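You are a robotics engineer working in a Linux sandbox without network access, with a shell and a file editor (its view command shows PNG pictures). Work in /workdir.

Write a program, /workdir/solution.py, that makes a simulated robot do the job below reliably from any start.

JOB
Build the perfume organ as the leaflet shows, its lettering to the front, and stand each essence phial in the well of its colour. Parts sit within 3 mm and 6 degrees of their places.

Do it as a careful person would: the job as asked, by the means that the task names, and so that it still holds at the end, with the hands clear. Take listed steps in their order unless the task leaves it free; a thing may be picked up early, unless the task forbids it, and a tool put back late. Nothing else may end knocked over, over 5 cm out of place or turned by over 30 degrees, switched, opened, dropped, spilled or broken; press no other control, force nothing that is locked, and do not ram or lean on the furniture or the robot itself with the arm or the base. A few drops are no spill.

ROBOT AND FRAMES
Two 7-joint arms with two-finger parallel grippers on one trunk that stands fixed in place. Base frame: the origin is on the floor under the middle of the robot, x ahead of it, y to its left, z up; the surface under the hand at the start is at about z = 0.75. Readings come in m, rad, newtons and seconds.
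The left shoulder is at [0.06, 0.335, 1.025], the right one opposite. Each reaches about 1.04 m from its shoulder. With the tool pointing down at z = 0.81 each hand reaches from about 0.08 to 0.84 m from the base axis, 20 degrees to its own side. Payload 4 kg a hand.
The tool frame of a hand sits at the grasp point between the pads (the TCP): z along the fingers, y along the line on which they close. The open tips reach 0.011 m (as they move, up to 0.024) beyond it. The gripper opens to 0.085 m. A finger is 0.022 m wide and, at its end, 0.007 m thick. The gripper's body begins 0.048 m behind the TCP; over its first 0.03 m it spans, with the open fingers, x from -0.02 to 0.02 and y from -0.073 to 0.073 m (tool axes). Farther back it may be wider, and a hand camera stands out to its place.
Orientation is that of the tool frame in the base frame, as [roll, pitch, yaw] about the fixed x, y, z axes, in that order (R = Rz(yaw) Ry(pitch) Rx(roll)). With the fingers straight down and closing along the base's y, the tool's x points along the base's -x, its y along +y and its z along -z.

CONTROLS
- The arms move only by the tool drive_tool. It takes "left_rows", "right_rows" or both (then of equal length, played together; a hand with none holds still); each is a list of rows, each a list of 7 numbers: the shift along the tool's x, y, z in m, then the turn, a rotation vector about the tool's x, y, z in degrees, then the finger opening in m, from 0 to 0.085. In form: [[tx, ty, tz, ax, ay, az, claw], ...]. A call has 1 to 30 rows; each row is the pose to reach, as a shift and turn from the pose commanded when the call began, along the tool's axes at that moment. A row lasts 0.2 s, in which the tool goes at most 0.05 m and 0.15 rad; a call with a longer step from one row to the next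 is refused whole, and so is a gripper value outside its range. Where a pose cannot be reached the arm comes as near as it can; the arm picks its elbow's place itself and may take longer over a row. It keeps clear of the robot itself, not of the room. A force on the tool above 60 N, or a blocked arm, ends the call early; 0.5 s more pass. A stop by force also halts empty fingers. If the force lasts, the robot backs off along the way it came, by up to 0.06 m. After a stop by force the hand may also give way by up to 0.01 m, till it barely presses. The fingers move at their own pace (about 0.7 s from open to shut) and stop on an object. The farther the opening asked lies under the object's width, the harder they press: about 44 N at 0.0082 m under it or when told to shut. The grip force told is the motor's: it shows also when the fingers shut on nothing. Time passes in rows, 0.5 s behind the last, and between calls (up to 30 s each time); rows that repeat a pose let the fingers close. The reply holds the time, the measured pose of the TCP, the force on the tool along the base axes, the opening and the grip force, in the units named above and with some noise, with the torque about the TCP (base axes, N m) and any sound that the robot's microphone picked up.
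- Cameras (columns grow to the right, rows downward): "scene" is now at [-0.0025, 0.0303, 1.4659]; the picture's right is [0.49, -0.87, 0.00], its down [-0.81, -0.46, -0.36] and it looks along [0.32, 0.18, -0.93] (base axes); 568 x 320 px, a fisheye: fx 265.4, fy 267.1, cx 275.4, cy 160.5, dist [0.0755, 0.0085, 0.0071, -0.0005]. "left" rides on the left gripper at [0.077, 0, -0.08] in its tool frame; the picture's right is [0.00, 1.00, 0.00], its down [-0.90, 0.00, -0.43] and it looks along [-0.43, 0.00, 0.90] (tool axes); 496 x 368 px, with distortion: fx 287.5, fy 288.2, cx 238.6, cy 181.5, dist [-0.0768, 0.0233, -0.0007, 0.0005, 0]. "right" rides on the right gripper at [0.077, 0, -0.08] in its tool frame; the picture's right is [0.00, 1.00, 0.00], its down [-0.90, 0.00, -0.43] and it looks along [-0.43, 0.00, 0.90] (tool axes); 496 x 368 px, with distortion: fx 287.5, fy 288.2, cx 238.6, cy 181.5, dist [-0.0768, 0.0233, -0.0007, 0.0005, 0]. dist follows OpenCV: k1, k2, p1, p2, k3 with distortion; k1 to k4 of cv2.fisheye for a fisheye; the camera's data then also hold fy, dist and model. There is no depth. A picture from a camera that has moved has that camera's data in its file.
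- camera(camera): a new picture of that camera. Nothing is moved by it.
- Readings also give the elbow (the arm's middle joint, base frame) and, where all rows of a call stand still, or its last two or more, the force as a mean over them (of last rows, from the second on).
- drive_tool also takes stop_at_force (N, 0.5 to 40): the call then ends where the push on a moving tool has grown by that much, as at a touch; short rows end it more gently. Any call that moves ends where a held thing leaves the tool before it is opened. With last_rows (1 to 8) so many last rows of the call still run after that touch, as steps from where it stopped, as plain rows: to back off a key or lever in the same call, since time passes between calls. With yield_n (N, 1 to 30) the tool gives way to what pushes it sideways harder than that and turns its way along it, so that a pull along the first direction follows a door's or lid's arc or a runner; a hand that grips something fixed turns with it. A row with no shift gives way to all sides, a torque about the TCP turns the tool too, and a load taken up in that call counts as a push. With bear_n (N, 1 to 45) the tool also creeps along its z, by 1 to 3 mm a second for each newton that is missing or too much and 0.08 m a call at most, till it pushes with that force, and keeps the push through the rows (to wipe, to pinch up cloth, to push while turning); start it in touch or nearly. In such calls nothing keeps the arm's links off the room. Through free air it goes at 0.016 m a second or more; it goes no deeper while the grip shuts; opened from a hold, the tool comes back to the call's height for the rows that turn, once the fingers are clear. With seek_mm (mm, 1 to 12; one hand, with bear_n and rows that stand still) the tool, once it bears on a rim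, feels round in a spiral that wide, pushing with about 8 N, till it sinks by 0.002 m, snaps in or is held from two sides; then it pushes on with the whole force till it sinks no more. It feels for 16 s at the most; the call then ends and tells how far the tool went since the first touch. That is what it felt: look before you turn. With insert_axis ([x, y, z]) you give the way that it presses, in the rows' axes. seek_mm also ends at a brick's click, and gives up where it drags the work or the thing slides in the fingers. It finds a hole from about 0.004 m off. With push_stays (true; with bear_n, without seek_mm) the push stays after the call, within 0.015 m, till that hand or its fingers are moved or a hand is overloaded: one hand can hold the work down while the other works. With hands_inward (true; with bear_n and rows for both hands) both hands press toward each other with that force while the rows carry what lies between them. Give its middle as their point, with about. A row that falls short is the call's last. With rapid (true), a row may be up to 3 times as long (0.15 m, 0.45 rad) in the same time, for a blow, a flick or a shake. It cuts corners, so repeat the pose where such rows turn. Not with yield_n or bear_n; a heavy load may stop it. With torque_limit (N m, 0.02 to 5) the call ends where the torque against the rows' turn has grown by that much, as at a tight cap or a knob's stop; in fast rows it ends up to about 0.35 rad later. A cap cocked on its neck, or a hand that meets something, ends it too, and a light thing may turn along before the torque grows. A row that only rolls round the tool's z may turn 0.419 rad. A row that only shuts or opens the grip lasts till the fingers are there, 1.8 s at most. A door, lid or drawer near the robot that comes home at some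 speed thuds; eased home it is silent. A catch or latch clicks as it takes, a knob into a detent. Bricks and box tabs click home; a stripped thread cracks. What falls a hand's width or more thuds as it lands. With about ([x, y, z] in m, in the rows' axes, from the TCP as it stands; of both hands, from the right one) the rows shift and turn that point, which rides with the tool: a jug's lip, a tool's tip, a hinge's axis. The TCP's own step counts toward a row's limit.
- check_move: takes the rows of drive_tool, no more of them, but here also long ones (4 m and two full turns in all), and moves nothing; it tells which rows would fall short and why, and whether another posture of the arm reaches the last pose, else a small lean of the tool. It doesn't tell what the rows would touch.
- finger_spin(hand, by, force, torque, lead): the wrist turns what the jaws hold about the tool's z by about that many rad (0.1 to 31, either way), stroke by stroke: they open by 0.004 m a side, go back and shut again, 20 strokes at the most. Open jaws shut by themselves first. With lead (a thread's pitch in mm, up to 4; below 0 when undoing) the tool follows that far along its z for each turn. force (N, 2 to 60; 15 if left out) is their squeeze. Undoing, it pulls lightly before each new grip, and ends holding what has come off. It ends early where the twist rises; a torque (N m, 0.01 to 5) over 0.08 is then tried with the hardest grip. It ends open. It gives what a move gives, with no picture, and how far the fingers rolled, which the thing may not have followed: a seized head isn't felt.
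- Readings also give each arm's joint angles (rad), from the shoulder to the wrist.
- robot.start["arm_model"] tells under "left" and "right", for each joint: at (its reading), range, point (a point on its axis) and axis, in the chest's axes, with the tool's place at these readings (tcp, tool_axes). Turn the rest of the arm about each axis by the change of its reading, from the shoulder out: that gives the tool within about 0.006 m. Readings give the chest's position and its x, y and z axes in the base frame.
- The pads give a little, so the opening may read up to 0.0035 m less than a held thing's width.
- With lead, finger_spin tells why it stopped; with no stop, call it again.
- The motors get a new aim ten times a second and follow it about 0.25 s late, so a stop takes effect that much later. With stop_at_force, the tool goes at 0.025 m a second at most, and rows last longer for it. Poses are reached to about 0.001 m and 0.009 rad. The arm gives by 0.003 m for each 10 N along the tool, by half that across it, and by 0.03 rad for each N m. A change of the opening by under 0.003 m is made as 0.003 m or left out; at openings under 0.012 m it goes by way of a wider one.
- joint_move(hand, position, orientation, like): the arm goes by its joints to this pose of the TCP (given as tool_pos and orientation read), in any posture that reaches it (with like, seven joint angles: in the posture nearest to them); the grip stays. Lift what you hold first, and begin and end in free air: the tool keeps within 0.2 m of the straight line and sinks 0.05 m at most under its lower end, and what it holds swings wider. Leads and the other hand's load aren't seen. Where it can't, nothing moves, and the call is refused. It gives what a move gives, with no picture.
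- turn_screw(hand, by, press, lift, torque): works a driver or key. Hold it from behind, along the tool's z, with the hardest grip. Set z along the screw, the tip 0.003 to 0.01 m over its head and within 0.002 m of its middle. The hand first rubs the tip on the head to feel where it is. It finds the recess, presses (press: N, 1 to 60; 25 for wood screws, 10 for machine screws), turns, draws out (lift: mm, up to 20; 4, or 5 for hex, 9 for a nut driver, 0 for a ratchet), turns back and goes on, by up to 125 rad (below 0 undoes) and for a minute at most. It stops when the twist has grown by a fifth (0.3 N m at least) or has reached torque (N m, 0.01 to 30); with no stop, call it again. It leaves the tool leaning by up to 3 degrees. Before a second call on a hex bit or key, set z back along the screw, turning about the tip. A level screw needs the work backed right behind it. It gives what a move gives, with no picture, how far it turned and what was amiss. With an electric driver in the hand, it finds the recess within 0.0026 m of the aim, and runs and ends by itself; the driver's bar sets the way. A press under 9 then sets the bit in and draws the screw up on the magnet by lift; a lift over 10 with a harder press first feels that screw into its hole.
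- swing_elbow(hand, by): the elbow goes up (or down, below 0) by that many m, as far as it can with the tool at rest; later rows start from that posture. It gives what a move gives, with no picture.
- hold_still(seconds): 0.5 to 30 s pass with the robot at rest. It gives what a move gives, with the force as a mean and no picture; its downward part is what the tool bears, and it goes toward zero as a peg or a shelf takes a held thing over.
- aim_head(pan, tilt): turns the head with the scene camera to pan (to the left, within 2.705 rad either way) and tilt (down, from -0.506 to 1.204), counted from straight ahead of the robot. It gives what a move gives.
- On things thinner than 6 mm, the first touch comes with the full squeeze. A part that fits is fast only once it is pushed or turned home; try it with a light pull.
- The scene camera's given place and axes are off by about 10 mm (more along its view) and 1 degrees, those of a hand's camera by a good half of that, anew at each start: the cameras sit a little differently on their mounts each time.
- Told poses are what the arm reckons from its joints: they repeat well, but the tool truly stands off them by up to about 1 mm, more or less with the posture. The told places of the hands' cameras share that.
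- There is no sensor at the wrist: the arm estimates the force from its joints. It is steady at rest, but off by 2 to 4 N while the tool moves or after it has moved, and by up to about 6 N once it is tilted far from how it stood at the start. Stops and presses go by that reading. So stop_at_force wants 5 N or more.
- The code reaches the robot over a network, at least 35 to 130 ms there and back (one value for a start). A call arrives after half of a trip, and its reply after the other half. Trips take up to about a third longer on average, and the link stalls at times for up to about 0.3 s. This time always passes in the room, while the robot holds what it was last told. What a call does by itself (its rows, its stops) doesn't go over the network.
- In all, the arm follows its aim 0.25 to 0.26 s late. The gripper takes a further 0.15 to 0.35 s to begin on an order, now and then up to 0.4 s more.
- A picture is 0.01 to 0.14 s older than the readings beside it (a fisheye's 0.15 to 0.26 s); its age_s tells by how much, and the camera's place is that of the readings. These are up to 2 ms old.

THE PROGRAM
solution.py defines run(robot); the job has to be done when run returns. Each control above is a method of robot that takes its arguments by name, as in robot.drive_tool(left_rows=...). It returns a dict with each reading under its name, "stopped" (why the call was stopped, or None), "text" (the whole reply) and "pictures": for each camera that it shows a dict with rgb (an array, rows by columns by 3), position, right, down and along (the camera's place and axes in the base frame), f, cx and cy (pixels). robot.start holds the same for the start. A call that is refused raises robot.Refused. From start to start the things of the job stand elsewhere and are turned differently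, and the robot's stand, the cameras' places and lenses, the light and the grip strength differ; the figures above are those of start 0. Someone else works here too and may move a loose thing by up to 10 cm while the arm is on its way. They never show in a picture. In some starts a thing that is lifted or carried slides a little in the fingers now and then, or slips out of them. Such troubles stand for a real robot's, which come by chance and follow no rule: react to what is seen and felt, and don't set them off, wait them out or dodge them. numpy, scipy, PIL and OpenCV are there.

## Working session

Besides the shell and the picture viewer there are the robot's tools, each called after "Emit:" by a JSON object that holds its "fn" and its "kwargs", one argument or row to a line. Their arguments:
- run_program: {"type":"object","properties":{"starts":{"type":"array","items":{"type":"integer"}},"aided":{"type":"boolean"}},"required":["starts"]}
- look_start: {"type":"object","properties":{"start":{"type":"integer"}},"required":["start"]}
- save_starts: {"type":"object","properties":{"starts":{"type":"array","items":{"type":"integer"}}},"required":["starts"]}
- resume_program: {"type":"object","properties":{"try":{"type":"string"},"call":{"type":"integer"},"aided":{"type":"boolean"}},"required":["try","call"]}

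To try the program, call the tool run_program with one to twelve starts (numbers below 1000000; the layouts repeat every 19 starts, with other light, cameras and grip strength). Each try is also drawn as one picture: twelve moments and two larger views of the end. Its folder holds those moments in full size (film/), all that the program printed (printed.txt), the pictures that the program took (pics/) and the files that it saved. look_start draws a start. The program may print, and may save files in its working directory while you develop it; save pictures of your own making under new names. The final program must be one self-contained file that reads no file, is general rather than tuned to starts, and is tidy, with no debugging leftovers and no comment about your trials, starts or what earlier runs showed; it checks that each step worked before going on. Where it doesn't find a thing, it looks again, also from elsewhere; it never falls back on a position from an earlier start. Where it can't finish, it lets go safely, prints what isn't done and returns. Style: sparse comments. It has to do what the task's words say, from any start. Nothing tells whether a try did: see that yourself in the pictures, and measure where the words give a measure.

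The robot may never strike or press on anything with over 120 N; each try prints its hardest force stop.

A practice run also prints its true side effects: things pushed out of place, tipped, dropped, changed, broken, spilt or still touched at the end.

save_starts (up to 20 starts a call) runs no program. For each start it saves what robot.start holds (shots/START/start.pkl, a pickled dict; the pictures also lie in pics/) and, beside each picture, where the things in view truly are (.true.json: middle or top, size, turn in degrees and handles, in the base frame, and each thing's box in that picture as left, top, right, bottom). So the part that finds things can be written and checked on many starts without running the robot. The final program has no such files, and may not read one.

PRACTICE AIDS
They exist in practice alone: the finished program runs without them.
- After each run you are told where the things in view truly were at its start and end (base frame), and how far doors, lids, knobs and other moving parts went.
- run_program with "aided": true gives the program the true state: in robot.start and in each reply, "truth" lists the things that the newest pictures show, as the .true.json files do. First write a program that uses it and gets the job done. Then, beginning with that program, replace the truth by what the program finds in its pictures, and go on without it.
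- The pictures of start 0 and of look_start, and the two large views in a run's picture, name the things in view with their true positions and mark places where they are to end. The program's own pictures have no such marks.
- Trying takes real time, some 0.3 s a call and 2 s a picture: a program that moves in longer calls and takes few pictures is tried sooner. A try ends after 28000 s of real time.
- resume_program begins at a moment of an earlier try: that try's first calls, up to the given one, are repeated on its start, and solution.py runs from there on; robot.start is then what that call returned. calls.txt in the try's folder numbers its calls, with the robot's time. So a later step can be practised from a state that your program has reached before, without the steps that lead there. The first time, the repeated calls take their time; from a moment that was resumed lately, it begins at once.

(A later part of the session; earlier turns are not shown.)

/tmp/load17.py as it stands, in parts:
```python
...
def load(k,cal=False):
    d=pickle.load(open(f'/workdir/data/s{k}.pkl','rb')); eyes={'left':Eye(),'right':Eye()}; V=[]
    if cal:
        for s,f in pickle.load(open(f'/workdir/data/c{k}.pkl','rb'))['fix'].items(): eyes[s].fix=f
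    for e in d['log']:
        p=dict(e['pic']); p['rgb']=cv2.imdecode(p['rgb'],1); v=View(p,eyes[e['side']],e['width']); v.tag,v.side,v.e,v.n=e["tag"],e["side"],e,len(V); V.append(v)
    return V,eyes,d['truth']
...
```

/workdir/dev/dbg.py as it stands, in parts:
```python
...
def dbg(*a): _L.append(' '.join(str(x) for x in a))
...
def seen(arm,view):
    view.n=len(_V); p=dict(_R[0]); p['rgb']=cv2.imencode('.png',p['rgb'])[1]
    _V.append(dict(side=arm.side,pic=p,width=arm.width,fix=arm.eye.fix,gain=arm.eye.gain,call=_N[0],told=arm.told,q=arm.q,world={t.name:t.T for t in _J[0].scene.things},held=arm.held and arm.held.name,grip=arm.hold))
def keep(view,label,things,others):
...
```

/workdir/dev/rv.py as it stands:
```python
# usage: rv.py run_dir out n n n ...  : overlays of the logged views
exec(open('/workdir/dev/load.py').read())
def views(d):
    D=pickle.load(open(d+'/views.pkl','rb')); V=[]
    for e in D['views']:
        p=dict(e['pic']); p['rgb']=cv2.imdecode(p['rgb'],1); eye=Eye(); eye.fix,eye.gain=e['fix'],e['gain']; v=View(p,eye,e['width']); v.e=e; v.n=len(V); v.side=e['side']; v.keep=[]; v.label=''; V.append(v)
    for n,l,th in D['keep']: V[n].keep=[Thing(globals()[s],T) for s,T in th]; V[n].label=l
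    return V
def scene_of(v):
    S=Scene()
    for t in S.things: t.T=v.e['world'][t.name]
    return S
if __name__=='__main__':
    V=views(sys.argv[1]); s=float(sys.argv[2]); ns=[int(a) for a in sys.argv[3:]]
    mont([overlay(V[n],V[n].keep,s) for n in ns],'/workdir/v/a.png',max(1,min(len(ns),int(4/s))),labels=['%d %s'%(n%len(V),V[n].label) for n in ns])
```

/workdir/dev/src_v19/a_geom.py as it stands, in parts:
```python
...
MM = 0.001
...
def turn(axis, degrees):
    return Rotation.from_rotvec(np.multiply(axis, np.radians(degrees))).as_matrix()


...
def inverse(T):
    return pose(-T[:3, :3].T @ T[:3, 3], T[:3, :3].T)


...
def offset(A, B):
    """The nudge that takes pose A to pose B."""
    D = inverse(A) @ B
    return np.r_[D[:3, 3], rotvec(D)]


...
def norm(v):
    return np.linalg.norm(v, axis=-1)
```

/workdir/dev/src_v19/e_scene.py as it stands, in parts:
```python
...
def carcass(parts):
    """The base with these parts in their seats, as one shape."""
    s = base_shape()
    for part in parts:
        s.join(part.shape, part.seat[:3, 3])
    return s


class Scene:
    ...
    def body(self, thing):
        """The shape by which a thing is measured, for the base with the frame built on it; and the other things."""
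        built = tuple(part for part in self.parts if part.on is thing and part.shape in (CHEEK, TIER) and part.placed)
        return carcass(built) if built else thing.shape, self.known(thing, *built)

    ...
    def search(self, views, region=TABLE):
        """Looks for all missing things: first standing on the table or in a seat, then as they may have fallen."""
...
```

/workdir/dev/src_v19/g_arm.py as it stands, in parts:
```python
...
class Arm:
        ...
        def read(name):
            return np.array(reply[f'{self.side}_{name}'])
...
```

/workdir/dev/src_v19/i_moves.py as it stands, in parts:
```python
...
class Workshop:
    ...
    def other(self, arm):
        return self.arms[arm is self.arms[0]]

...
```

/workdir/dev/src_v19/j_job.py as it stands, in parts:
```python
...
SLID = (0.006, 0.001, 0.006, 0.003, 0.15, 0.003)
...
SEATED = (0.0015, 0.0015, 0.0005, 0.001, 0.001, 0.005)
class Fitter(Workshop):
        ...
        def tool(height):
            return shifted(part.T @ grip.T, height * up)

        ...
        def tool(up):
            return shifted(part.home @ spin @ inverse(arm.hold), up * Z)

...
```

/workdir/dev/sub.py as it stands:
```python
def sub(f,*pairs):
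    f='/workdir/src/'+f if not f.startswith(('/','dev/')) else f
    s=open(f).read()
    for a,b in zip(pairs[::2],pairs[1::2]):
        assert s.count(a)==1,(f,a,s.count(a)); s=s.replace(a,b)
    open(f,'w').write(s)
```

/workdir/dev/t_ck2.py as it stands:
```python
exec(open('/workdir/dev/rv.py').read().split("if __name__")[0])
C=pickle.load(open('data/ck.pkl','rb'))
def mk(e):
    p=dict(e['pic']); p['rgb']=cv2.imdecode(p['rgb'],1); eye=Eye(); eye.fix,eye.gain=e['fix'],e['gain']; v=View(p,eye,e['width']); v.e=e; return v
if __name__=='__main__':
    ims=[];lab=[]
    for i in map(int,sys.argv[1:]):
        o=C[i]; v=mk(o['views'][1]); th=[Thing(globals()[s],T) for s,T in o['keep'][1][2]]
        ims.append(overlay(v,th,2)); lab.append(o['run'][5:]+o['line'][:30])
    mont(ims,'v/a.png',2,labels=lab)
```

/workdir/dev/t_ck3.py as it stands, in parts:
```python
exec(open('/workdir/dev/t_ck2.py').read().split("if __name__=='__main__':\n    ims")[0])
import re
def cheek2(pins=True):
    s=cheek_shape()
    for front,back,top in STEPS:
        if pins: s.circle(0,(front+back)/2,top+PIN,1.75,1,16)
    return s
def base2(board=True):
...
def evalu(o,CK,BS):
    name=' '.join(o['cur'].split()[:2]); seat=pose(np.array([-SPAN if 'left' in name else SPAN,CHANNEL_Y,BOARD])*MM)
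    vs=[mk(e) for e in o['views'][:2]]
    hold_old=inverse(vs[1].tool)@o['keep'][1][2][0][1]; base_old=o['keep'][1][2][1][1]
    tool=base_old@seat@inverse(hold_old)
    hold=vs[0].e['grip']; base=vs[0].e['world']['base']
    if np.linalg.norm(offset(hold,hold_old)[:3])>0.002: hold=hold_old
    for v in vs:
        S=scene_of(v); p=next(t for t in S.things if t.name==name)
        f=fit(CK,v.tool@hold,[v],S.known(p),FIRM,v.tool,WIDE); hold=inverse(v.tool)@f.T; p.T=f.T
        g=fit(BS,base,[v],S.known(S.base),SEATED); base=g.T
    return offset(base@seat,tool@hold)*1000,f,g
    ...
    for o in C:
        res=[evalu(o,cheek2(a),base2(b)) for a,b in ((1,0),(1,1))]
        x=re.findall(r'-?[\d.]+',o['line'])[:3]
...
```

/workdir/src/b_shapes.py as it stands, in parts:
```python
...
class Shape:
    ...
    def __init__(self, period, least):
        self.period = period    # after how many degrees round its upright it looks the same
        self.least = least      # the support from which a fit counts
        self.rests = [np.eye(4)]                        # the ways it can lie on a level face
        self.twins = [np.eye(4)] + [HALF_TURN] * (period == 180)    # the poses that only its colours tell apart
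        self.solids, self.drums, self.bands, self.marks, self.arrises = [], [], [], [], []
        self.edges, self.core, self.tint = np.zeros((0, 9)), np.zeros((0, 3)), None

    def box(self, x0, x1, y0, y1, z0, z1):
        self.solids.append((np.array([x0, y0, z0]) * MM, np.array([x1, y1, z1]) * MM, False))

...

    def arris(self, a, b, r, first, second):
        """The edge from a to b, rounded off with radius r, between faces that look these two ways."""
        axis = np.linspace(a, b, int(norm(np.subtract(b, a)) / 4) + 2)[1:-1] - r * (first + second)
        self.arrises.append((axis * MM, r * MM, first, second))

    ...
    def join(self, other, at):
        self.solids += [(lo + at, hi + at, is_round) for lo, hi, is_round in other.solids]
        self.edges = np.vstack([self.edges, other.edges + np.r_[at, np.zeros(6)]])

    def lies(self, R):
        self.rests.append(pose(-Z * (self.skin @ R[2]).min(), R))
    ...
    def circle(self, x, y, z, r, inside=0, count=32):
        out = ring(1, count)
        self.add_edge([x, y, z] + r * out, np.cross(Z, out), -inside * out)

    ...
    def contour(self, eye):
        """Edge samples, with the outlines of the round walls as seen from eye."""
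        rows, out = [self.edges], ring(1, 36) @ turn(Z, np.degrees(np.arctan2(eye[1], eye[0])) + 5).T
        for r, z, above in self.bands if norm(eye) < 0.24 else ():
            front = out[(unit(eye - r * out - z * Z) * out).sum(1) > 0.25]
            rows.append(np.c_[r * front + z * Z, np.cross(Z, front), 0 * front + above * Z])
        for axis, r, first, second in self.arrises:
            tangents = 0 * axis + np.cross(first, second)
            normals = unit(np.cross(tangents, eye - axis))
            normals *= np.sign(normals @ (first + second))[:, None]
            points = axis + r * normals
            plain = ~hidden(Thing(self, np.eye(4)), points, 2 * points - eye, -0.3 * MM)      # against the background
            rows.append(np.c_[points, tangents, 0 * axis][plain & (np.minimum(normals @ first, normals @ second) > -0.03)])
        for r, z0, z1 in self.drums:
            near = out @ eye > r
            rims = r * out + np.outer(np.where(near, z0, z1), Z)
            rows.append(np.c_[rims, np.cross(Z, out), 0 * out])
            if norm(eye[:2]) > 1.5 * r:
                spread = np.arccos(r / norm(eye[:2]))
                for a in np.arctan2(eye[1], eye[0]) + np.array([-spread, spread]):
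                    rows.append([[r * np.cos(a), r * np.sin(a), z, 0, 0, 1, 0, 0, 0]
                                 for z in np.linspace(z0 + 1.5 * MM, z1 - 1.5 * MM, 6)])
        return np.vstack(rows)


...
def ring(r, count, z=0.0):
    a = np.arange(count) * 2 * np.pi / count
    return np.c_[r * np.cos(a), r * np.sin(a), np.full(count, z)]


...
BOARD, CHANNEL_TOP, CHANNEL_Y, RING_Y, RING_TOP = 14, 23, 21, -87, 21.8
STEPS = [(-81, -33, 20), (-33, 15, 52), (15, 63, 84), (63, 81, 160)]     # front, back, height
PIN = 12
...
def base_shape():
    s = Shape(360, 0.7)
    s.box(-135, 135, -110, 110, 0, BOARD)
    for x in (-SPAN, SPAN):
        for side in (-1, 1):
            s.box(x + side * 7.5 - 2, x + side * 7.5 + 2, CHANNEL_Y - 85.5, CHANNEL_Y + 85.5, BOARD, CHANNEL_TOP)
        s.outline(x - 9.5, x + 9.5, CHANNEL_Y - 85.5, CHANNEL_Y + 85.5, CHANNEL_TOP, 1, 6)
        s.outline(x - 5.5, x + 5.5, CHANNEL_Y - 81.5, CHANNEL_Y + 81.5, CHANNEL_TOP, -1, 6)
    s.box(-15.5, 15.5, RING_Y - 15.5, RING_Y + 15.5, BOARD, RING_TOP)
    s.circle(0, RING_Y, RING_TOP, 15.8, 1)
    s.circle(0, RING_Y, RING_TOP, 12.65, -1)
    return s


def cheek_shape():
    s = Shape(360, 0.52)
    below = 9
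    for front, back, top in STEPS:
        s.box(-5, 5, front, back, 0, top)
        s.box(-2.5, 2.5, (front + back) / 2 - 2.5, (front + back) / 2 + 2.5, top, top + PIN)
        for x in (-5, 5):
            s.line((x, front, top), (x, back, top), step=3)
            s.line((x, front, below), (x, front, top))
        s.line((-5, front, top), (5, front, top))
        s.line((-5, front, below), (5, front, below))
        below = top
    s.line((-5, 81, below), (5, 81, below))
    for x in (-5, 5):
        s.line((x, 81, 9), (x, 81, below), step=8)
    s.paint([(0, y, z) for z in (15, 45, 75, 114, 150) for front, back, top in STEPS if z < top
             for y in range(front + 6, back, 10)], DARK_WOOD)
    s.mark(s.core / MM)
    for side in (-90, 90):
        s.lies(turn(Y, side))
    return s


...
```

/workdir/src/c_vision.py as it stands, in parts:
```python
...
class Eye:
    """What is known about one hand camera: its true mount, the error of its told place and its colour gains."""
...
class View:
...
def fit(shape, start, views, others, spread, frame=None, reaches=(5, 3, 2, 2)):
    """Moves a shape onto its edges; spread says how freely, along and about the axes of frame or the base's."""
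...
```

```bash
cd /workdir; python3 - <<'E'
exec(open('/workdir/dev/sub.py').read())
sub('b_shapes.py',
'''        self.edges, self.core, self.tint = np.zeros((0, 9)), np.zeros((0, 3)), None
''','''        self.edges, self.core, self.tint = np.zeros((0, 9)), np.zeros((0, 3)), None
        self.fine = self.edges  # the edges that are made out only from close by
''',
'''    def arris(self''','''    def pin(self, y, z):
        """An upright pin with a flat, bright top."""
        self.box(-2.5, 2.5, y - 2.5, y + 2.5, z, z + PIN)
        out = ring(1, 16)
        self.fine = np.vstack([self.fine, np.c_[([0, y, z + PIN] + 1.75 * out) * MM, np.cross(Z, out), -out]])

    def arris(self''',
'''        self.edges = np.vstack([self.edges, other.edges + np.r_[at, np.zeros(6)]])
''','''        self.edges = np.vstack([self.edges, other.edges + np.r_[at, np.zeros(6)]])
        self.fine = np.vstack([self.fine, other.fine + np.r_[at, np.zeros(6)]])
''',
'''        rows, out = [self.edges], ring(1, 36) @ turn(Z, np.degrees(np.arctan2(eye[1], eye[0])) + 5).T
''','''        rows = [self.edges, self.fine[norm(self.fine[:, :3] - eye) < 0.2]]
        out = ring(1, 36) @ turn(Z, np.degrees(np.arctan2(eye[1], eye[0])) + 5).T
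''',
"s.box(-135, 135, -110, 110, 0, BOARD)","s.box(-134, 134, -109, 109, 0, BOARD)",
"        s.box(-2.5, 2.5, (front + back) / 2 - 2.5, (front + back) / 2 + 2.5, top, top + PIN)\n","        s.pin((front + back) / 2, top)\n")
sub('e_scene.py','''    """The base with these parts in their seats, as one shape."""
    s = base_shape()
''','''    """The base, with its board's edges and with these parts in their seats, as one shape."""
    s = base_shape()
    for out, half, length in ((Y, 109.85, 130), (-Y, 109.85, 130), (X, 134.7, 105), (-X, 134.7, 105)):
        middle, along = half * out + BOARD * Z, length * np.cross(Z, out)
        s.arris(middle - along, middle + along, 2, out, Z)
''',"return carcass(built) if built else thing.shape,","return carcass(built) if thing is self.base else thing.shape,")
E
cat > dev/t_pl.py <<'E'
# replays the seat fits of tiers, crest and pot with the present models
exec(open('/workdir/dev/rv.py').read().split("if __name__")[0])
import re
def mk(e):
    p=dict(e['pic']); p['rgb']=cv2.imdecode(p['rgb'],1); eye=Eye(); eye.fix,eye.gain=e['fix'],e['gain']; v=View(p,eye,e['width']); v.e=e; return v
R=collections.defaultdict(list)
for d in sorted(glob.glob('runs/023_*')+glob.glob('runs/03[56]_*')):
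    L=open(d+'/log.txt').read().split('\n'); D=pickle.load(open(d+'/views.pkl','rb')); cur=None; hv=[]
    for i,l in enumerate(L):
        if re.search(r' call \d+$',l): cur=l; hv=[]
        m=re.match(r' (hand|SLID) (\d+) ',l)
        if m: hv.append(int(m.group(2)))
        if cur and 'phial' not in cur and 'cheek' not in cur and re.match(r' (in|BLOCKED) ',l):
            ns=hv[-2:]; vs=[mk(D['views'][n]) for n in ns]; K=[[k for k in D['keep'] if k[0]==n][-1] for n in ns]
            name=K[1][1][:-6]; base=vs[0].e['world']['base']
            for v,k in zip(vs,K):
                S=scene_of(v); p=next(t for t in S.things if t.name==name); p.T=k[2][0][1]
                sh,oth=S.body(S.base); g=fit(sh,base,[v],oth,SEATED); base=g.T
            o=offset(K[1][2][1][1]@p.seat,base@p.seat)*1000
            R[name].append(np.r_[o[[0,1,2,5]],g.support,g.count])
            if 'BLOCKED' in l: print(d[5:],name,l[:50],o,L[i+1][:40])
for k,r in R.items(): print(k,len(r),np.mean(r,0),np.std(r,0),np.min(r,0)[4])
E
python3 dev/t_pl.py
```

```text
023_start58 strip pot  BLOCKED [-0.3 -0.   7.2 -5.6  8.7 -3.2] [-0.9 -0. [ 0.47  0.06  0.18 -0.03 -0.79 -0.07]  SEEK [ 1.3  0.5  0.5 -9.6 21.7 -6.2] [ 
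035_start72 crest  BLOCKED [ 0.4 -0.1  5.5 -4.9 -2.1 -1.2] [0.  1.6  [-0.11 -0.42 -0.54  1.58 -0.15 -0.15]  hand 63 0.76 0.72 72 [ 0.4  0.1 -0.1 -0
035_start72 strip pot  BLOCKED [-0.1  0.2 23.7 -4.3  0.9 -5.3] [ 0.5 -0. [-0.29 -0.18 -0.58  0.27  0.34  0.18]  SEEK [ 0.3  0.2 22.8 -8.3 -8.1 15.3] [4
035_start72 strip pot  BLOCKED [ 0.2  0.1 23.4  2.8 -0.4 -0.9] [ 0.1 -0. [-0.32 -0.16 -0.61  0.26  0.38  0.17]  SEEK [ 0.5 -0.2 23.   0.8  0.6 -4.2] [-
035_start72 strip pot  BLOCKED [ 1.  -0.  23.6 -1.  -5.8 -4.4] [ 3.2 -0. [-0.27 -0.22 -0.54  0.22  0.48  0.18]  SEEK [ 3.6  1.1 22.2 -1.2  7.2 33.8] [ 
035_start72 strip pot  BLOCKED [-0.2  0.1 31.   0.9  0.2 -0.2] [ 0.9 -0. [-0.3  -0.19 -0.57  0.24  0.36 -0.1 ]  SEEK [  3.2  -0.   30.9   4.8  -6.9 -18
036_start75 green tier  BLOCKED [-0.2  0.3  5.6  3.5 10.   4.7] [ 1.6 -0. [ 0.19  0.74  0.26  0.25 -0.09 -1.14]  hand 101 0.98 0.96 117 [  0.2  -0.1   0
green tier 16 [ -0.1    0.2   -0.66  -0.24   0.94 109.  ] [ 0.35  0.46  0.5   1.54  0.03 27.72] 0.8758230805397034
pink tier 15 [ -0.08   0.02  -0.85  -1.34   0.92 239.53] [ 0.35  0.45  0.47  1.89  0.06 17.29] 0.7894728779792786
cream tier 16 [ -0.    -0.19  -0.41  -0.38   0.92 316.  ] [ 0.32  0.35  0.49  1.22  0.07 36.26] 0.7242862582206726
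crest 17 [ -0.09  -0.08  -0.4   -0.19   0.95 639.53] [ 0.27  0.38  0.37  0.5   0.02 56.59] 0.9142105579376221
strip pot 21 [  0.13  -0.02  -0.07   0.06   0.77 137.19] [ 0.78  0.36  1.08  1.24  0.14 43.01] 0.2656165063381195
```

```bash
cd /workdir; sed -i 's/sh,oth=S.body(S.base); /sh,oth=S.body(S.base); sh=mod(sh); /; s/^R=collections/import copy\ndef mod(s):\n    s=copy.copy(s)\n    if "p" not in sys.argv[1]: s.fine=s.fine[:0]\n    if "b" not in sys.argv[1]: s.arrises=[]\n    return s\nR=collections/' dev/t_pl.py; for a in n p b; do echo $a; python3 dev/t_pl.py $a | tail -5; done
```

```text
n
green tier 16 [ 0.06  0.24 -0.1   0.07  0.97 55.5 ] [ 0.33  0.34  0.07  0.57  0.05 19.79] 0.8291014432907104
pink tier 15 [ -0.08   0.09  -0.38   0.12   0.93 144.47] [ 0.3   0.35  0.27  0.19  0.07 12.84] 0.782608687877655
cream tier 16 [ -0.02  -0.12  -0.24   0.     0.94 252.38] [ 0.3   0.32  0.48  0.06  0.05 28.6 ] 0.7997866272926331
crest 17 [ -0.1   -0.02  -0.38  -0.     0.97 537.59] [ 0.29  0.35  0.37  0.03  0.02 51.84] 0.9404893517494202
strip pot 21 [  0.03  -0.08   0.2   -0.03   0.76 106.1 ] [ 0.28  0.31  0.51  0.14  0.1  22.91] 0.5120389461517334
p
green tier 16 [ 0.06  0.24 -0.1   0.07  0.97 55.5 ] [ 0.33  0.34  0.07  0.57  0.05 19.79] 0.8291014432907104
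pink tier 15 [ -0.08   0.09  -0.38   0.12   0.93 144.47] [ 0.3   0.35  0.27  0.19  0.07 12.84] 0.782608687877655
cream tier 16 [ -0.02  -0.12  -0.25  -0.     0.94 253.38] [ 0.3   0.32  0.49  0.06  0.05 25.89] 0.7997866272926331
crest 17 [ -0.1   -0.02  -0.38  -0.     0.97 537.59] [ 0.29  0.35  0.37  0.03  0.02 51.84] 0.9404893517494202
strip pot 21 [  0.03  -0.08   0.2   -0.03   0.76 106.1 ] [ 0.28  0.31  0.51  0.14  0.1  22.91] 0.5120389461517334
b
green tier 16 [ -0.1    0.2   -0.66  -0.24   0.94 109.  ] [ 0.35  0.46  0.5   1.54  0.03 27.72] 0.8758230805397034
pink tier 15 [ -0.08   0.02  -0.85  -1.34   0.92 239.53] [ 0.35  0.45  0.47  1.89  0.06 17.29] 0.7894728779792786
cream tier 16 [ -0.    -0.19  -0.4   -0.39   0.92 315.  ] [ 0.32  0.35  0.48  1.22  0.07 37.98] 0.7242862582206726
crest 17 [ -0.09  -0.08  -0.4   -0.19   0.95 639.53] [ 0.27  0.38  0.37  0.5   0.02 56.59] 0.9142105579376221
strip pot 21 [  0.13  -0.02  -0.07   0.06   0.77 137.19] [ 0.78  0.36  1.08  1.24  0.14 43.01] 0.2656165063381195
```

```bash
cd /workdir; python3 - <<'E'
exec(open('/workdir/dev/sub.py').read())
sub('dev/dbg.py',"fix=arm.eye.fix,","fix=arm.eye.fix,bias=arm.eye.bias,")
sub('dev/rv.py',"eye.fix,eye.gain=e['fix'],e['gain'];","eye.fix,eye.gain,eye.bias=e['fix'],e['gain'],e.get('bias',np.zeros(3));")
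for f in('dev/t_pl.py','dev/t_ck2.py'):
    sub(f,"def mk(e):","def mk(e,bias=np.zeros(3)):","eye=Eye(); ","eye=Eye(); eye.bias=bias; ")
sub('dev/t_pl.py',"            name=K","            b=(K[0][2][0][1]@inverse(vs[1].e['grip']))[:3,3]-vs[0].tool[:3,3]; vs=[mk(v.e,b) for v in vs]\n            name=K")
sub('dev/t_ck3.py',"    hold_old=inv","    b=(o['keep'][0][2][0][1]@inverse(vs[1].e['grip']))[:3,3]-vs[0].tool[:3,3]; vs=[mk(v.e,b) for v in vs]\n    hold_old=inv",
"    s=cheek_shape()\n    for front,back,top in STEPS:\n        if pins: s.circle(0,(front+back)/2,top+PIN,1.75,1,16)\n","    s=cheek_shape()\n    if not pins: s.fine=s.fine[:0]\n","((1,0),(1,1))","((1,0),(1,1))")
E
for a in n pb; do echo $a; python3 dev/t_pl.py $a | tail -5; done;  python3 dev/t_ck3.py | sort -k2,2 -s > /tmp/ck.txt; cut -c1-88 /tmp/ck.txt
```

```text
n
green tier 16 [ 0.    0.    0.    0.    0.97 56.56] [ 0.    0.    0.    0.    0.04 19.66] 0.8302558660507202
pink tier 15 [  0.     0.     0.    -0.     0.93 145.47] [ 0.    0.    0.    0.    0.07 13.15] 0.7844827771186829
cream tier 16 [ -0.    -0.    -0.    -0.     0.94 252.25] [ 0.    0.    0.    0.    0.05 28.59] 0.7967863082885742
crest 17 [  0.    -0.    -0.     0.     0.97 537.59] [ 0.    0.    0.    0.    0.02 51.84] 0.9409177899360657
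strip pot 21 [ -0.     0.    -0.    -0.     0.76 106.38] [ 0.    0.    0.    0.    0.1  22.41] 0.5301013588905334
pb
green tier 16 [ -0.03   0.1   -0.24  -0.36   0.94 109.81] [ 0.17  0.16  0.3   1.57  0.04 27.45] 0.8761954307556152
pink tier 15 [  0.01  -0.04  -0.37  -1.29   0.92 240.27] [ 0.14  0.23  0.31  1.86  0.06 16.84] 0.7925032377243042
cream tier 16 [  0.02  -0.09  -0.19  -0.37   0.92 322.81] [ 0.07  0.13  0.27  1.3   0.06 37.59] 0.741693913936615
crest 17 [  0.01  -0.06  -0.01  -0.17   0.95 640.12] [ 0.06  0.09  0.19  0.5   0.02 56.54] 0.9142105579376221
strip pot 21 [  0.1    0.08  -0.27   0.07   0.76 137.57] [ 0.74  0.16  0.9   1.28  0.14 42.81] 0.2656165063381195
021_start25   BL  -0.2    8. -0.01  0.07 -0.16 p  1.0 |  0.06 -0.02 -0.31 p  1.0 0.80 1.
021_start26   BL   0.2   7.5 -0.00  0.02 -0.03 p -0.1 |  0.04 -0.67 -0.22 p -0.2 0.91 0.
021_start26   BL  -0.1   9.6 -0.01  0.19 -0.24 p  1.3 | -0.08 -0.20 -0.33 p  1.3 0.87 1.
022_start28   BL  -0.8   7.7  0.02 -0.37  0.46 p -2.5 |  0.16 -1.17  0.04 p -2.6 0.76 0.
022_start28   BL   1.1   5.4  0.02 -1.01  0.59 p -3.1 | -0.02 -1.07  0.51 p -3.2 0.74 0.
022_start29   BL   0.6   7.1  0.00  0.19 -0.16 p  0.5 |  0.02 -0.47 -0.43 p  0.4 0.83 0.
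022_start31   BL    1.    6. -0.01 -0.24  0.80 p  1.0 | -1.01 -1.16  0.91 p  1.1 0.83 0.
023_start58   BL  -0.5   7.5  0.02  0.24 -0.84 p  0.3 | -0.03  0.27 -0.80 p  0.3 0.80 0.
023_start59   BL   1.3   4.2 -0.00 -0.02  0.33 p  1.4 |  0.25  0.00  0.14 p  1.3 0.85 0.
023_start59   BL   0.8   7.3 -0.00  0.05  0.04 p  0.7 |  0.18 -0.97  0.10 p  0.7 0.84 0.
035_start70   BL   0.4   8.2  0.01  0.15 -0.26 p  2.0 |  0.05  0.03 -0.12 p  2.0 0.74 0.
036_start99   BL    1.   8.6 -0.00  0.12 -0.29 p  1.4 |  0.04  0.05 -0.22 p  1.3 0.71 0.
021_start23   in  -0.1    1.  0.01 -0.47  0.10 p -5.3 |  0.22 -1.11 -0.27 p -5.3 0.91 0.
021_start23   in  -0.2   0.5 -0.00 -0.40  0.15 p -4.2 |  0.01 -0.73  0.12 p -4.2 0.91 1.
021_start25   in  -0.3   0.6 -0.00  0.10 -0.13 p  1.6 | -0.12  0.41 -0.29 p  1.6 0.79 1.
021_start27   in   -0.   0.8 -0.00  0.03 -0.11 p -0.3 |  0.08 -0.23 -0.40 p -0.4 0.84 0.
021_start27   in   0.1   1.1  0.01 -0.16 -0.18 p -2.3 | -0.02 -0.67 -0.26 p -2.3 0.87 0.
022_start27   in    0.   0.7 -0.01  0.05 -0.03 p  0.6 |  0.09 -0.21 -0.39 p  0.5 0.84 1.
022_start27   in   0.3   1.1 -0.01 -0.23 -0.14 p -3.3 | -0.05 -1.24 -0.30 p -3.3 0.83 0.
022_start28   in   -0.   1.3  0.06  0.44 -0.67 p  3.0 |  0.17 -0.01 -0.95 p  3.0 0.74 1.
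022_start29   in   0.2   0.7  0.00  0.15 -0.14 p  1.7 | -0.05 -0.30 -0.20 p  1.7 0.85 0.
022_start31   in  -0.2   1.1 -0.01  0.04 -0.04 p  1.1 |  0.02 -0.79 -0.13 p  1.1 0.69 0.
023_start57   in   0.1   0.8  0.02  0.36 -0.57 p  2.5 |  0.15  0.32 -0.80 p  2.5 0.77 1.
023_start57   in   0.4   0.7  0.01  0.17 -0.31 p  1.0 |  0.11 -0.24 -0.04 p  1.0 0.80 0.
023_start58   in   0.5   0.6 -0.01  0.02 -0.28 p -1.5 | -0.10  0.28 -0.44 p -1.5 0.89 0.
023_start60   in  -0.1   1.1  0.01 -0.23  0.02 p -0.4 |  0.12 -0.80 -0.27 p -0.4 0.82 1.
023_start60   in   0.7  -1.2 -0.00  0.02  0.03 p  0.7 | -0.00  0.83  0.11 p  0.7 0.87 1.
023_start62   in  -0.2    1. -0.01  0.04 -0.11 p -0.3 |  0.14 -0.00 -0.26 p -0.3 0.82 1.
023_start62   in   0.2   0.8  0.01  0.04 -0.10 p  0.1 |  0.08  0.37  0.02 p  0.1 0.78 0.
023_start68   in   -0.   0.6 -0.04 -0.13 -0.18 p  2.2 | -0.04  1.16 -0.08 p  2.3 0.68 0.
023_start68   in   0.4   0.7  0.01  0.13 -0.17 p  0.6 | -0.04  0.92 -0.27 p  0.6 0.74 1.
035_start70   in   0.4   1.2  0.01  0.02 -0.14 p  0.2 |  0.15 -0.36 -0.49 p  0.1 0.83 1.
035_start71   in   -0.   0.5 -0.02 -0.01  0.04 p -0.1 |  0.02  0.47 -0.22 p -0.1 0.77 0.
035_start71   in   0.1   1.5 -0.02 -0.12 -0.11 p  1.1 | -0.09 -0.46 -0.30 p  1.0 0.72 0.
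035_start72   in  -0.4   0.4  0.01 -0.12 -0.12 p -2.7 |  0.05  0.26 -0.27 p -2.8 0.86 0.
035_start72   in  -0.6   1.2 -0.06  0.04 -0.19 p  0.1 | -0.10 -0.36 -0.29 p  0.1 0.87 0.
035_start74   in   -0.    1.  0.03  0.08 -0.20 p -0.2 |  0.21  0.30 -0.54 p -0.2 0.80 1.
035_start74   in   -0.   1.5  0.01  0.06 -0.34 p -2.1 |  0.01  0.29 -0.33 p -2.0 0.87 1.
036_start73   in   0.1    1.  0.01  0.13 -0.21 p  0.6 |  0.17 -0.23 -0.51 p  0.5 0.88 0.
036_start73   in   0.2   1.3  0.01  0.24 -0.36 p  1.5 | -0.02 -0.29 -0.46 p  1.5 0.92 0.
036_start75   in  -0.5   3.2 -0.01 -0.12  0.09 p -1.9 |  0.13 -0.79 -0.26 p -1.9 0.94 0.
036_start75   in  -0.4  -0.6 -0.06 -0.21  1.08 p -2.1 | -0.07  0.01  1.06 p -2.1 0.85 1.
036_start75   in  -0.3    1.  0.02 -0.10 -0.38 p -3.0 |  0.04  0.02 -0.35 p -3.0 0.86 1.
036_start75   in   3.9   0.7 -0.03 -0.61  1.06 p -3.0 |  0.03 -0.40  0.92 p -3.1 0.89 0.
036_start75   in   0.1   2.6 -0.01 -1.33  1.09 p-10.8 |  0.20 -2.32  0.78 p-10.9 0.86 0.
036_start91   in  -0.3   0.4 -0.00 -0.03 -0.06 p -1.2 |  0.05 -0.23 -0.11 p -1.2 0.85 1.
036_start91   in  -0.2   1.3  0.02 -0.17 -0.35 p -5.4 | -0.04  0.00 -0.43 p -5.4 0.86 0.
036_start97   in  -0.4   0.5  0.02  0.07 -0.08 p  0.2 |  0.24  0.00 -0.18 p  0.2 0.86 1.
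036_start97   in   0.3   0.7 -0.02  0.04 -0.19 p -0.8 |  0.05 -0.41 -0.16 p -0.8 0.91 1.
036_start99   in   0.2  -0.2 -0.01 -0.13  0.53 p  0.8 |  0.11 -0.36  0.27 p  0.8 0.73 0.
036_start101  BL  -0.7   6.7  0.04  0.07 -0.07 p  1.0 | -0.00  0.12 -0.33 p  1.1 0.64 0.
036_start101  in  -0.5   1.1  0.01  0.12 -0.10 p  1.5 | -0.05  0.90 -0.01 p  1.5 0.73 0.
```

```bash
cd /workdir; grep -v "nb " runs/036_start75/log.txt | awk '/^right cheek right 2.0/ {p=1} p' | grep -v -E "^ (hand|seat|grip)" | cut -c1-130 | sed -n 1,75p
```

```text
right cheek right 2.0 call 98
  confirm right cheek [34] 0.90 0.89 168 hue 0.0 [ 0.7 -1.4  0.   0.3 -0.2  4.2]
  confirm right cheek [35] 0.86 0.68 152 hue 0.5 [ 0.1  0.   0.2 -0.2  0.5 -0.6]
  confirm right cheek [36] 0.88 0.86 90 hue 0.6 [ 0.   0.4  0.4 -0.   1.8  2.7]
   refit | 0.69 0.71 94 [ 0.  -1.8 -1.9  1.1 -0.3  0.1] | 0.93 0.82 94 [ 0.1  0.1 -7.9 -4.8  0.4 -0.1]
 SLID 37 0.93 0.82 94 [ 1.2 -0.1  7.9 -0.4  4.8  0.2]
 in [ 0.6 -0.4 -0.6 -3.7 -0.1 -2.5] [ 0.1 -0.9  3.8] None
  confirm right cheek [39] 0.93 0.71 186 hue 0.0 [-0.3  0.1 -0.1 -0.5  0.6 -4.2]
green tier left 1.3 call 117
  confirm green tier [40] 1.00 0.99 219 hue 0.3 [ 0.1 -0.  -0.6 -1.1  0.2  3.2]
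  confirm green tier [41] 0.96 0.93 165 hue 0.3 [ 0.2 -0.1  0.3 -0.7 -0.1 -0.2]
  confirm green tier [42] 0.97 0.96 131 hue 0.5 [ 0.2  0.1  0.2 -0.3  0.1 -0.7]
TROUBLE 129 ('the green tier slipped out of the fingers',) None
   refit | 0.40 0.31 868 [-1.3 -2.4  0.4 -6.1 11.  -4.6] | 0.59 0.56 850 [ -1.1  -5.6   3.6 -55.4  13.4   2.4]
  confirm base [43, 44, 45, 46, 47, 48] 0.40 0.31 868 hue 0.0 [-2.5  1.3  0.4 10.9  6.3 -4.7]
  confirm pink tier [43, 44, 45, 46, 47, 48] 1.00 1.00 1346 hue 0.1 [ 0.  -0.  -0.6  1.6 -0.6  4.1]
  confirm cream tier [43, 44, 45, 46, 47, 48] 1.00 0.99 1264 hue 0.2 [ 0.1 -0.1 -0.9  1.4  1.9  0.3]
  confirm crest [43, 44, 45, 46, 47, 48] 0.82 0.79 934 hue 0.3 [-0.7 -0.2  0.5  1.6  1.2  5.5]
  found green tier 0.99 hue 0.3 lean 0 [342.7 339.4 758.1]
 sweep for base None
  confirm green tier [49, 50, 51, 52, 53, 54, 55, 56, 57, 58, 59, 60] 0.99 0.98 1198 hue 0.3 [-0.2  0.   0.7 -1.   0.5 -0.8]
  confirm pink tier [49, 50, 51, 52, 53, 54, 55, 56, 57, 58, 59, 60] 0.98 0.98 1134 hue 0.2 [-0.2  0.   0.5 -2.5 -0.2 -1.2]
  confirm cream tier [49, 50, 51, 52, 53, 54, 55, 56, 57, 58, 59, 60] 1.00 1.00 1007 hue 0.5 [ 0.   0.   1.1 -0.1  0.2 -0.4]
  confirm crest [49, 50, 51, 52, 53, 54, 55, 56, 57, 58, 59, 60] 0.79 0.77 852 hue 0.1 [ 0.4  0.3 -0.4 -4.4  4.6 -4.9]
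  confirm yellow phial [49, 50, 51, 52, 53, 54, 55, 56, 57, 58, 59, 60] 0.90 0.89 316 hue 0.1 [ 0.6 -0.3  0.1  1.1  0.6 -0. ]
  confirm green phial [49, 50, 51, 52, 53, 54, 55, 56, 57, 58, 59, 60] 0.85 0.79 244 hue 0.1 [ 0.1 -0.3 -0.2  0.9  1.2 -0. ]
  confirm white phial [49, 50, 51, 52, 53, 54, 55, 56, 57, 58, 59, 60] 0.82 0.80 336 hue 0.0 [ 0.2 -0.5  0.2  0.3  1.4 -0. ]
  confirm orange phial [49, 50, 51, 52, 53, 54, 55, 56, 57, 58, 59, 60] 0.85 0.82 429 hue 0.1 [ 0.1 -0.2 -0.2  1.3  1.2 -0. ]
  confirm red phial [49, 50, 51, 52, 53, 54, 55, 56, 57, 58, 59, 60] 0.89 0.87 494 hue 0.8 [ 0.  -0.4 -0.   0.1  2.4 -0. ]
  confirm purple phial [49, 50, 51, 52, 53, 54, 55, 56, 57, 58, 59, 60] 0.84 0.81 305 hue 0.0 [ 0.7 -0.   0.7 -0.3  2.   0. ]
  confirm pink phial [49, 50, 51, 52, 53, 54, 55, 56, 57, 58, 59, 60] 0.85 0.79 398 hue 0.1 [ 0.3 -0.3  0.1  0.   1.6 -0. ]
  confirm blue phial [49, 50, 51, 52, 53, 54, 55, 56, 57, 58, 59, 60] 0.88 0.86 227 hue 0.0 [ 0.4 -0.4 -0.1  0.2  1.7  0. ]
  confirm brown phial [49, 50, 51, 52, 53, 54, 55, 56, 57, 58, 59, 60] 0.79 0.76 244 hue 0.0 [ 0.1 -0.2 -0.8  0.2  1.9  0. ]
  confirm black phial [49, 50, 51, 52, 53, 54, 55, 56, 57, 58, 59, 60] 0.81 0.76 336 hue 0.0 [ 0.3 -0.3  0.   0.6  2.4 -0. ]
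  confirm teal phial [49, 50, 51, 52, 53, 54, 55, 56, 57, 58, 59, 60] 0.85 0.82 326 hue 0.3 [ 0.3 -0.1 -0.1  0.9  1.1 -0. ]
  confirm grey phial [49, 50, 51, 52, 53, 54, 55, 56, 57, 58, 59, 60] 0.82 0.77 536 hue 0.0 [ 0.1 -0.3  0.1  0.7  2.7 -0.1]
  confirm strip pot [49, 50, 51, 52, 53, 54, 55, 56, 57, 58, 59, 60] 0.90 0.88 220 hue 1.2 [ 0.7 -0.1 -0.5 -0.8 -0.4 -0. ]
  found left cheek 0.77 hue 0.1 lean 0 [377.7 -62.3 771.7]
 sweep for base [0.4 0.  0.8]
  confirm left cheek [61, 62, 63, 64, 65, 66] 0.81 0.75 787 hue 0.7 [ 0.4  0.3  0.6  3.  -0.9  5.9]
  confirm white phial [61, 62, 63, 64, 65, 66] 0.81 0.78 117 hue 0.0 [ 0.7  0.3  0.8 -0.9  0.8  0.1]
  confirm orange phial [61, 62, 63, 64, 65, 66] 0.93 0.92 270 hue 0.2 [ 0.6  0.6  0.1 -0.  -1.2 -0.1]
  confirm red phial [61, 62, 63, 64, 65, 66] 0.88 0.85 294 hue 0.0 [ 0.8  0.4  0.7 -0.5 -0.8  0.1]
  confirm pink phial [61, 62, 63, 64, 65, 66] 0.92 0.90 252 hue 0.0 [ 0.4  0.3  0.4 -1.8 -0.   0.2]
  confirm teal phial [61, 62, 63, 64, 65, 66] 0.88 0.83 257 hue 0.9 [ 0.6  0.6  0.5 -1.5 -0.9  0. ]
  confirm grey phial [61, 62, 63, 64, 65, 66] 0.84 0.75 322 hue 0.0 [ 0.6  0.3  0.6 -1.3 -1.   0.2]
  found base 0.73 hue 0.0 lean 0 [355.3  49.1 758.2]
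   refit | 0.68 0.52 983 [  0.1  -3.4   4.3 -40.7  -2.4  -4.2] | 0.74 0.69 989 [  0.   -4.9   4.9 -57.1   0.9  -1.7]
   refit | 0.00 0.00 0 [0. 0. 0. 0. 0. 0.] | 0.49 0.37 248 [-1.6  1.2  1.  29.7 24.3 -9.7]
  found right cheek 0.68 hue 0.1 lean 2 [371.2 161.2 776.4]
left cheek NOTE aside left [376.3  49.4 772.2] call 181
  confirm left cheek [67] 0.97 0.97 155 hue 0.1 [-0.5 -0.3 -0.1 -0.4  1.1 -7.2]
  confirm left cheek [68] 0.95 0.94 146 hue 0.1 [ 0.1 -0.2 -0.6  0.7  1.7  0.3]
  confirm left cheek [69] 0.89 0.89 136 hue 0.3 [0.5 0.  0.1 0.9 1.4 1.4]
  confirm left cheek [71] 0.85 0.82 164 hue 0.1 [ 0.3 -0.4 -0.3  0.4  1.   4.2]
right cheek left 2.4 call 199
  confirm right cheek [72] 0.91 0.70 155 hue 0.1 [-0.   0.2 -0.4  0.5  1.7 -2.2]
  confirm right cheek [73] 0.91 0.64 152 hue 0.0 [-0.1 -0.2 -0.6  1.1  1.7  0.9]
  confirm right cheek [74] 0.86 0.60 138 hue 0.8 [0.2 0.2 0.3 2.1 1.8 0.1]
 in [-0.2 -0.3  1.  -0.8  4.8 -2.3] [-0.5 -0.9  2.1] stopped in row 16 
  confirm right cheek [77] 0.99 0.93 158 hue 0.1 [-0.4  0.5 -0.2  0.2  1.8 -4. ]
left cheek left 2.4 call 218
  confirm left cheek [78] 0.86 0.84 153 hue 0.2 [-0.2  0.3 -0.   0.4  1.2 -1.2]
  confirm left cheek [79] 0.80 0.79 149 hue 0.1 [ 0.1 -0.1  0.  -0.2  0.8  1.6]
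  confirm left cheek [80] 0.81 0.80 136 hue 0.3 [ 0.3 -0.1  0.1 -0.3  0.5 -0.8]
 in [ 0.3  3.9  0.7 11.5  5.8  2.6] [-0.4 -1.1  0.6] stopped in row 16 
  confirm left cheek [83] 0.82 0.51 157 hue 0.2 [ 3.2 -0.2  0.4  0.6  0.6  0.9]
TROUBLE 237 ('the left cheek needs a look from all sides',) None
   refit | 0.66 0.60 2420 [-0.3 -0.3 -0.3 -3.9  2.9 -1.8] | 0.66 0.61 2424 [-0.3 -0.3 -0.3 -0.7  4.5 -0.4]
  confirm base [84, 85, 86, 87, 88, 89] 0.66 0.60 2420 hue 0.0 [-0.3  0.3 -0.3  2.8  3.9 -1.8]
   refit | 0.59 0.45 1030 [  0.1   0.9   3.2 -19.3  -0.    2.2] | 0.74 0.72 1017 [  0.4  -0.7   3.7 -45.7  -3.    3.8]
  confirm left cheek [84, 85, 86, 87, 88, 89] 0.59 0.45 1030 hue 0.0 [ 0.9 -0.1  3.2 -0.3 19.3  2.3]
  confirm right cheek [84, 85, 86, 87, 88, 89] 0.86 0.80 457 hue 0.8 [ 0.3 -0.6  0.  -0.8 -1.9  4.4]
  confirm green tier [84, 85, 86, 87, 88, 89] 0.99 0.99 987 hue 0.3 [-0.3  0.1 -0.5  1.8  0.3  1.6]
  confirm pink tier [84, 85, 86, 87, 88, 89] 1.00 1.00 969 hue 0.1 [-0.3  0.1 -0.4  1.4 -0.   1.8]
```

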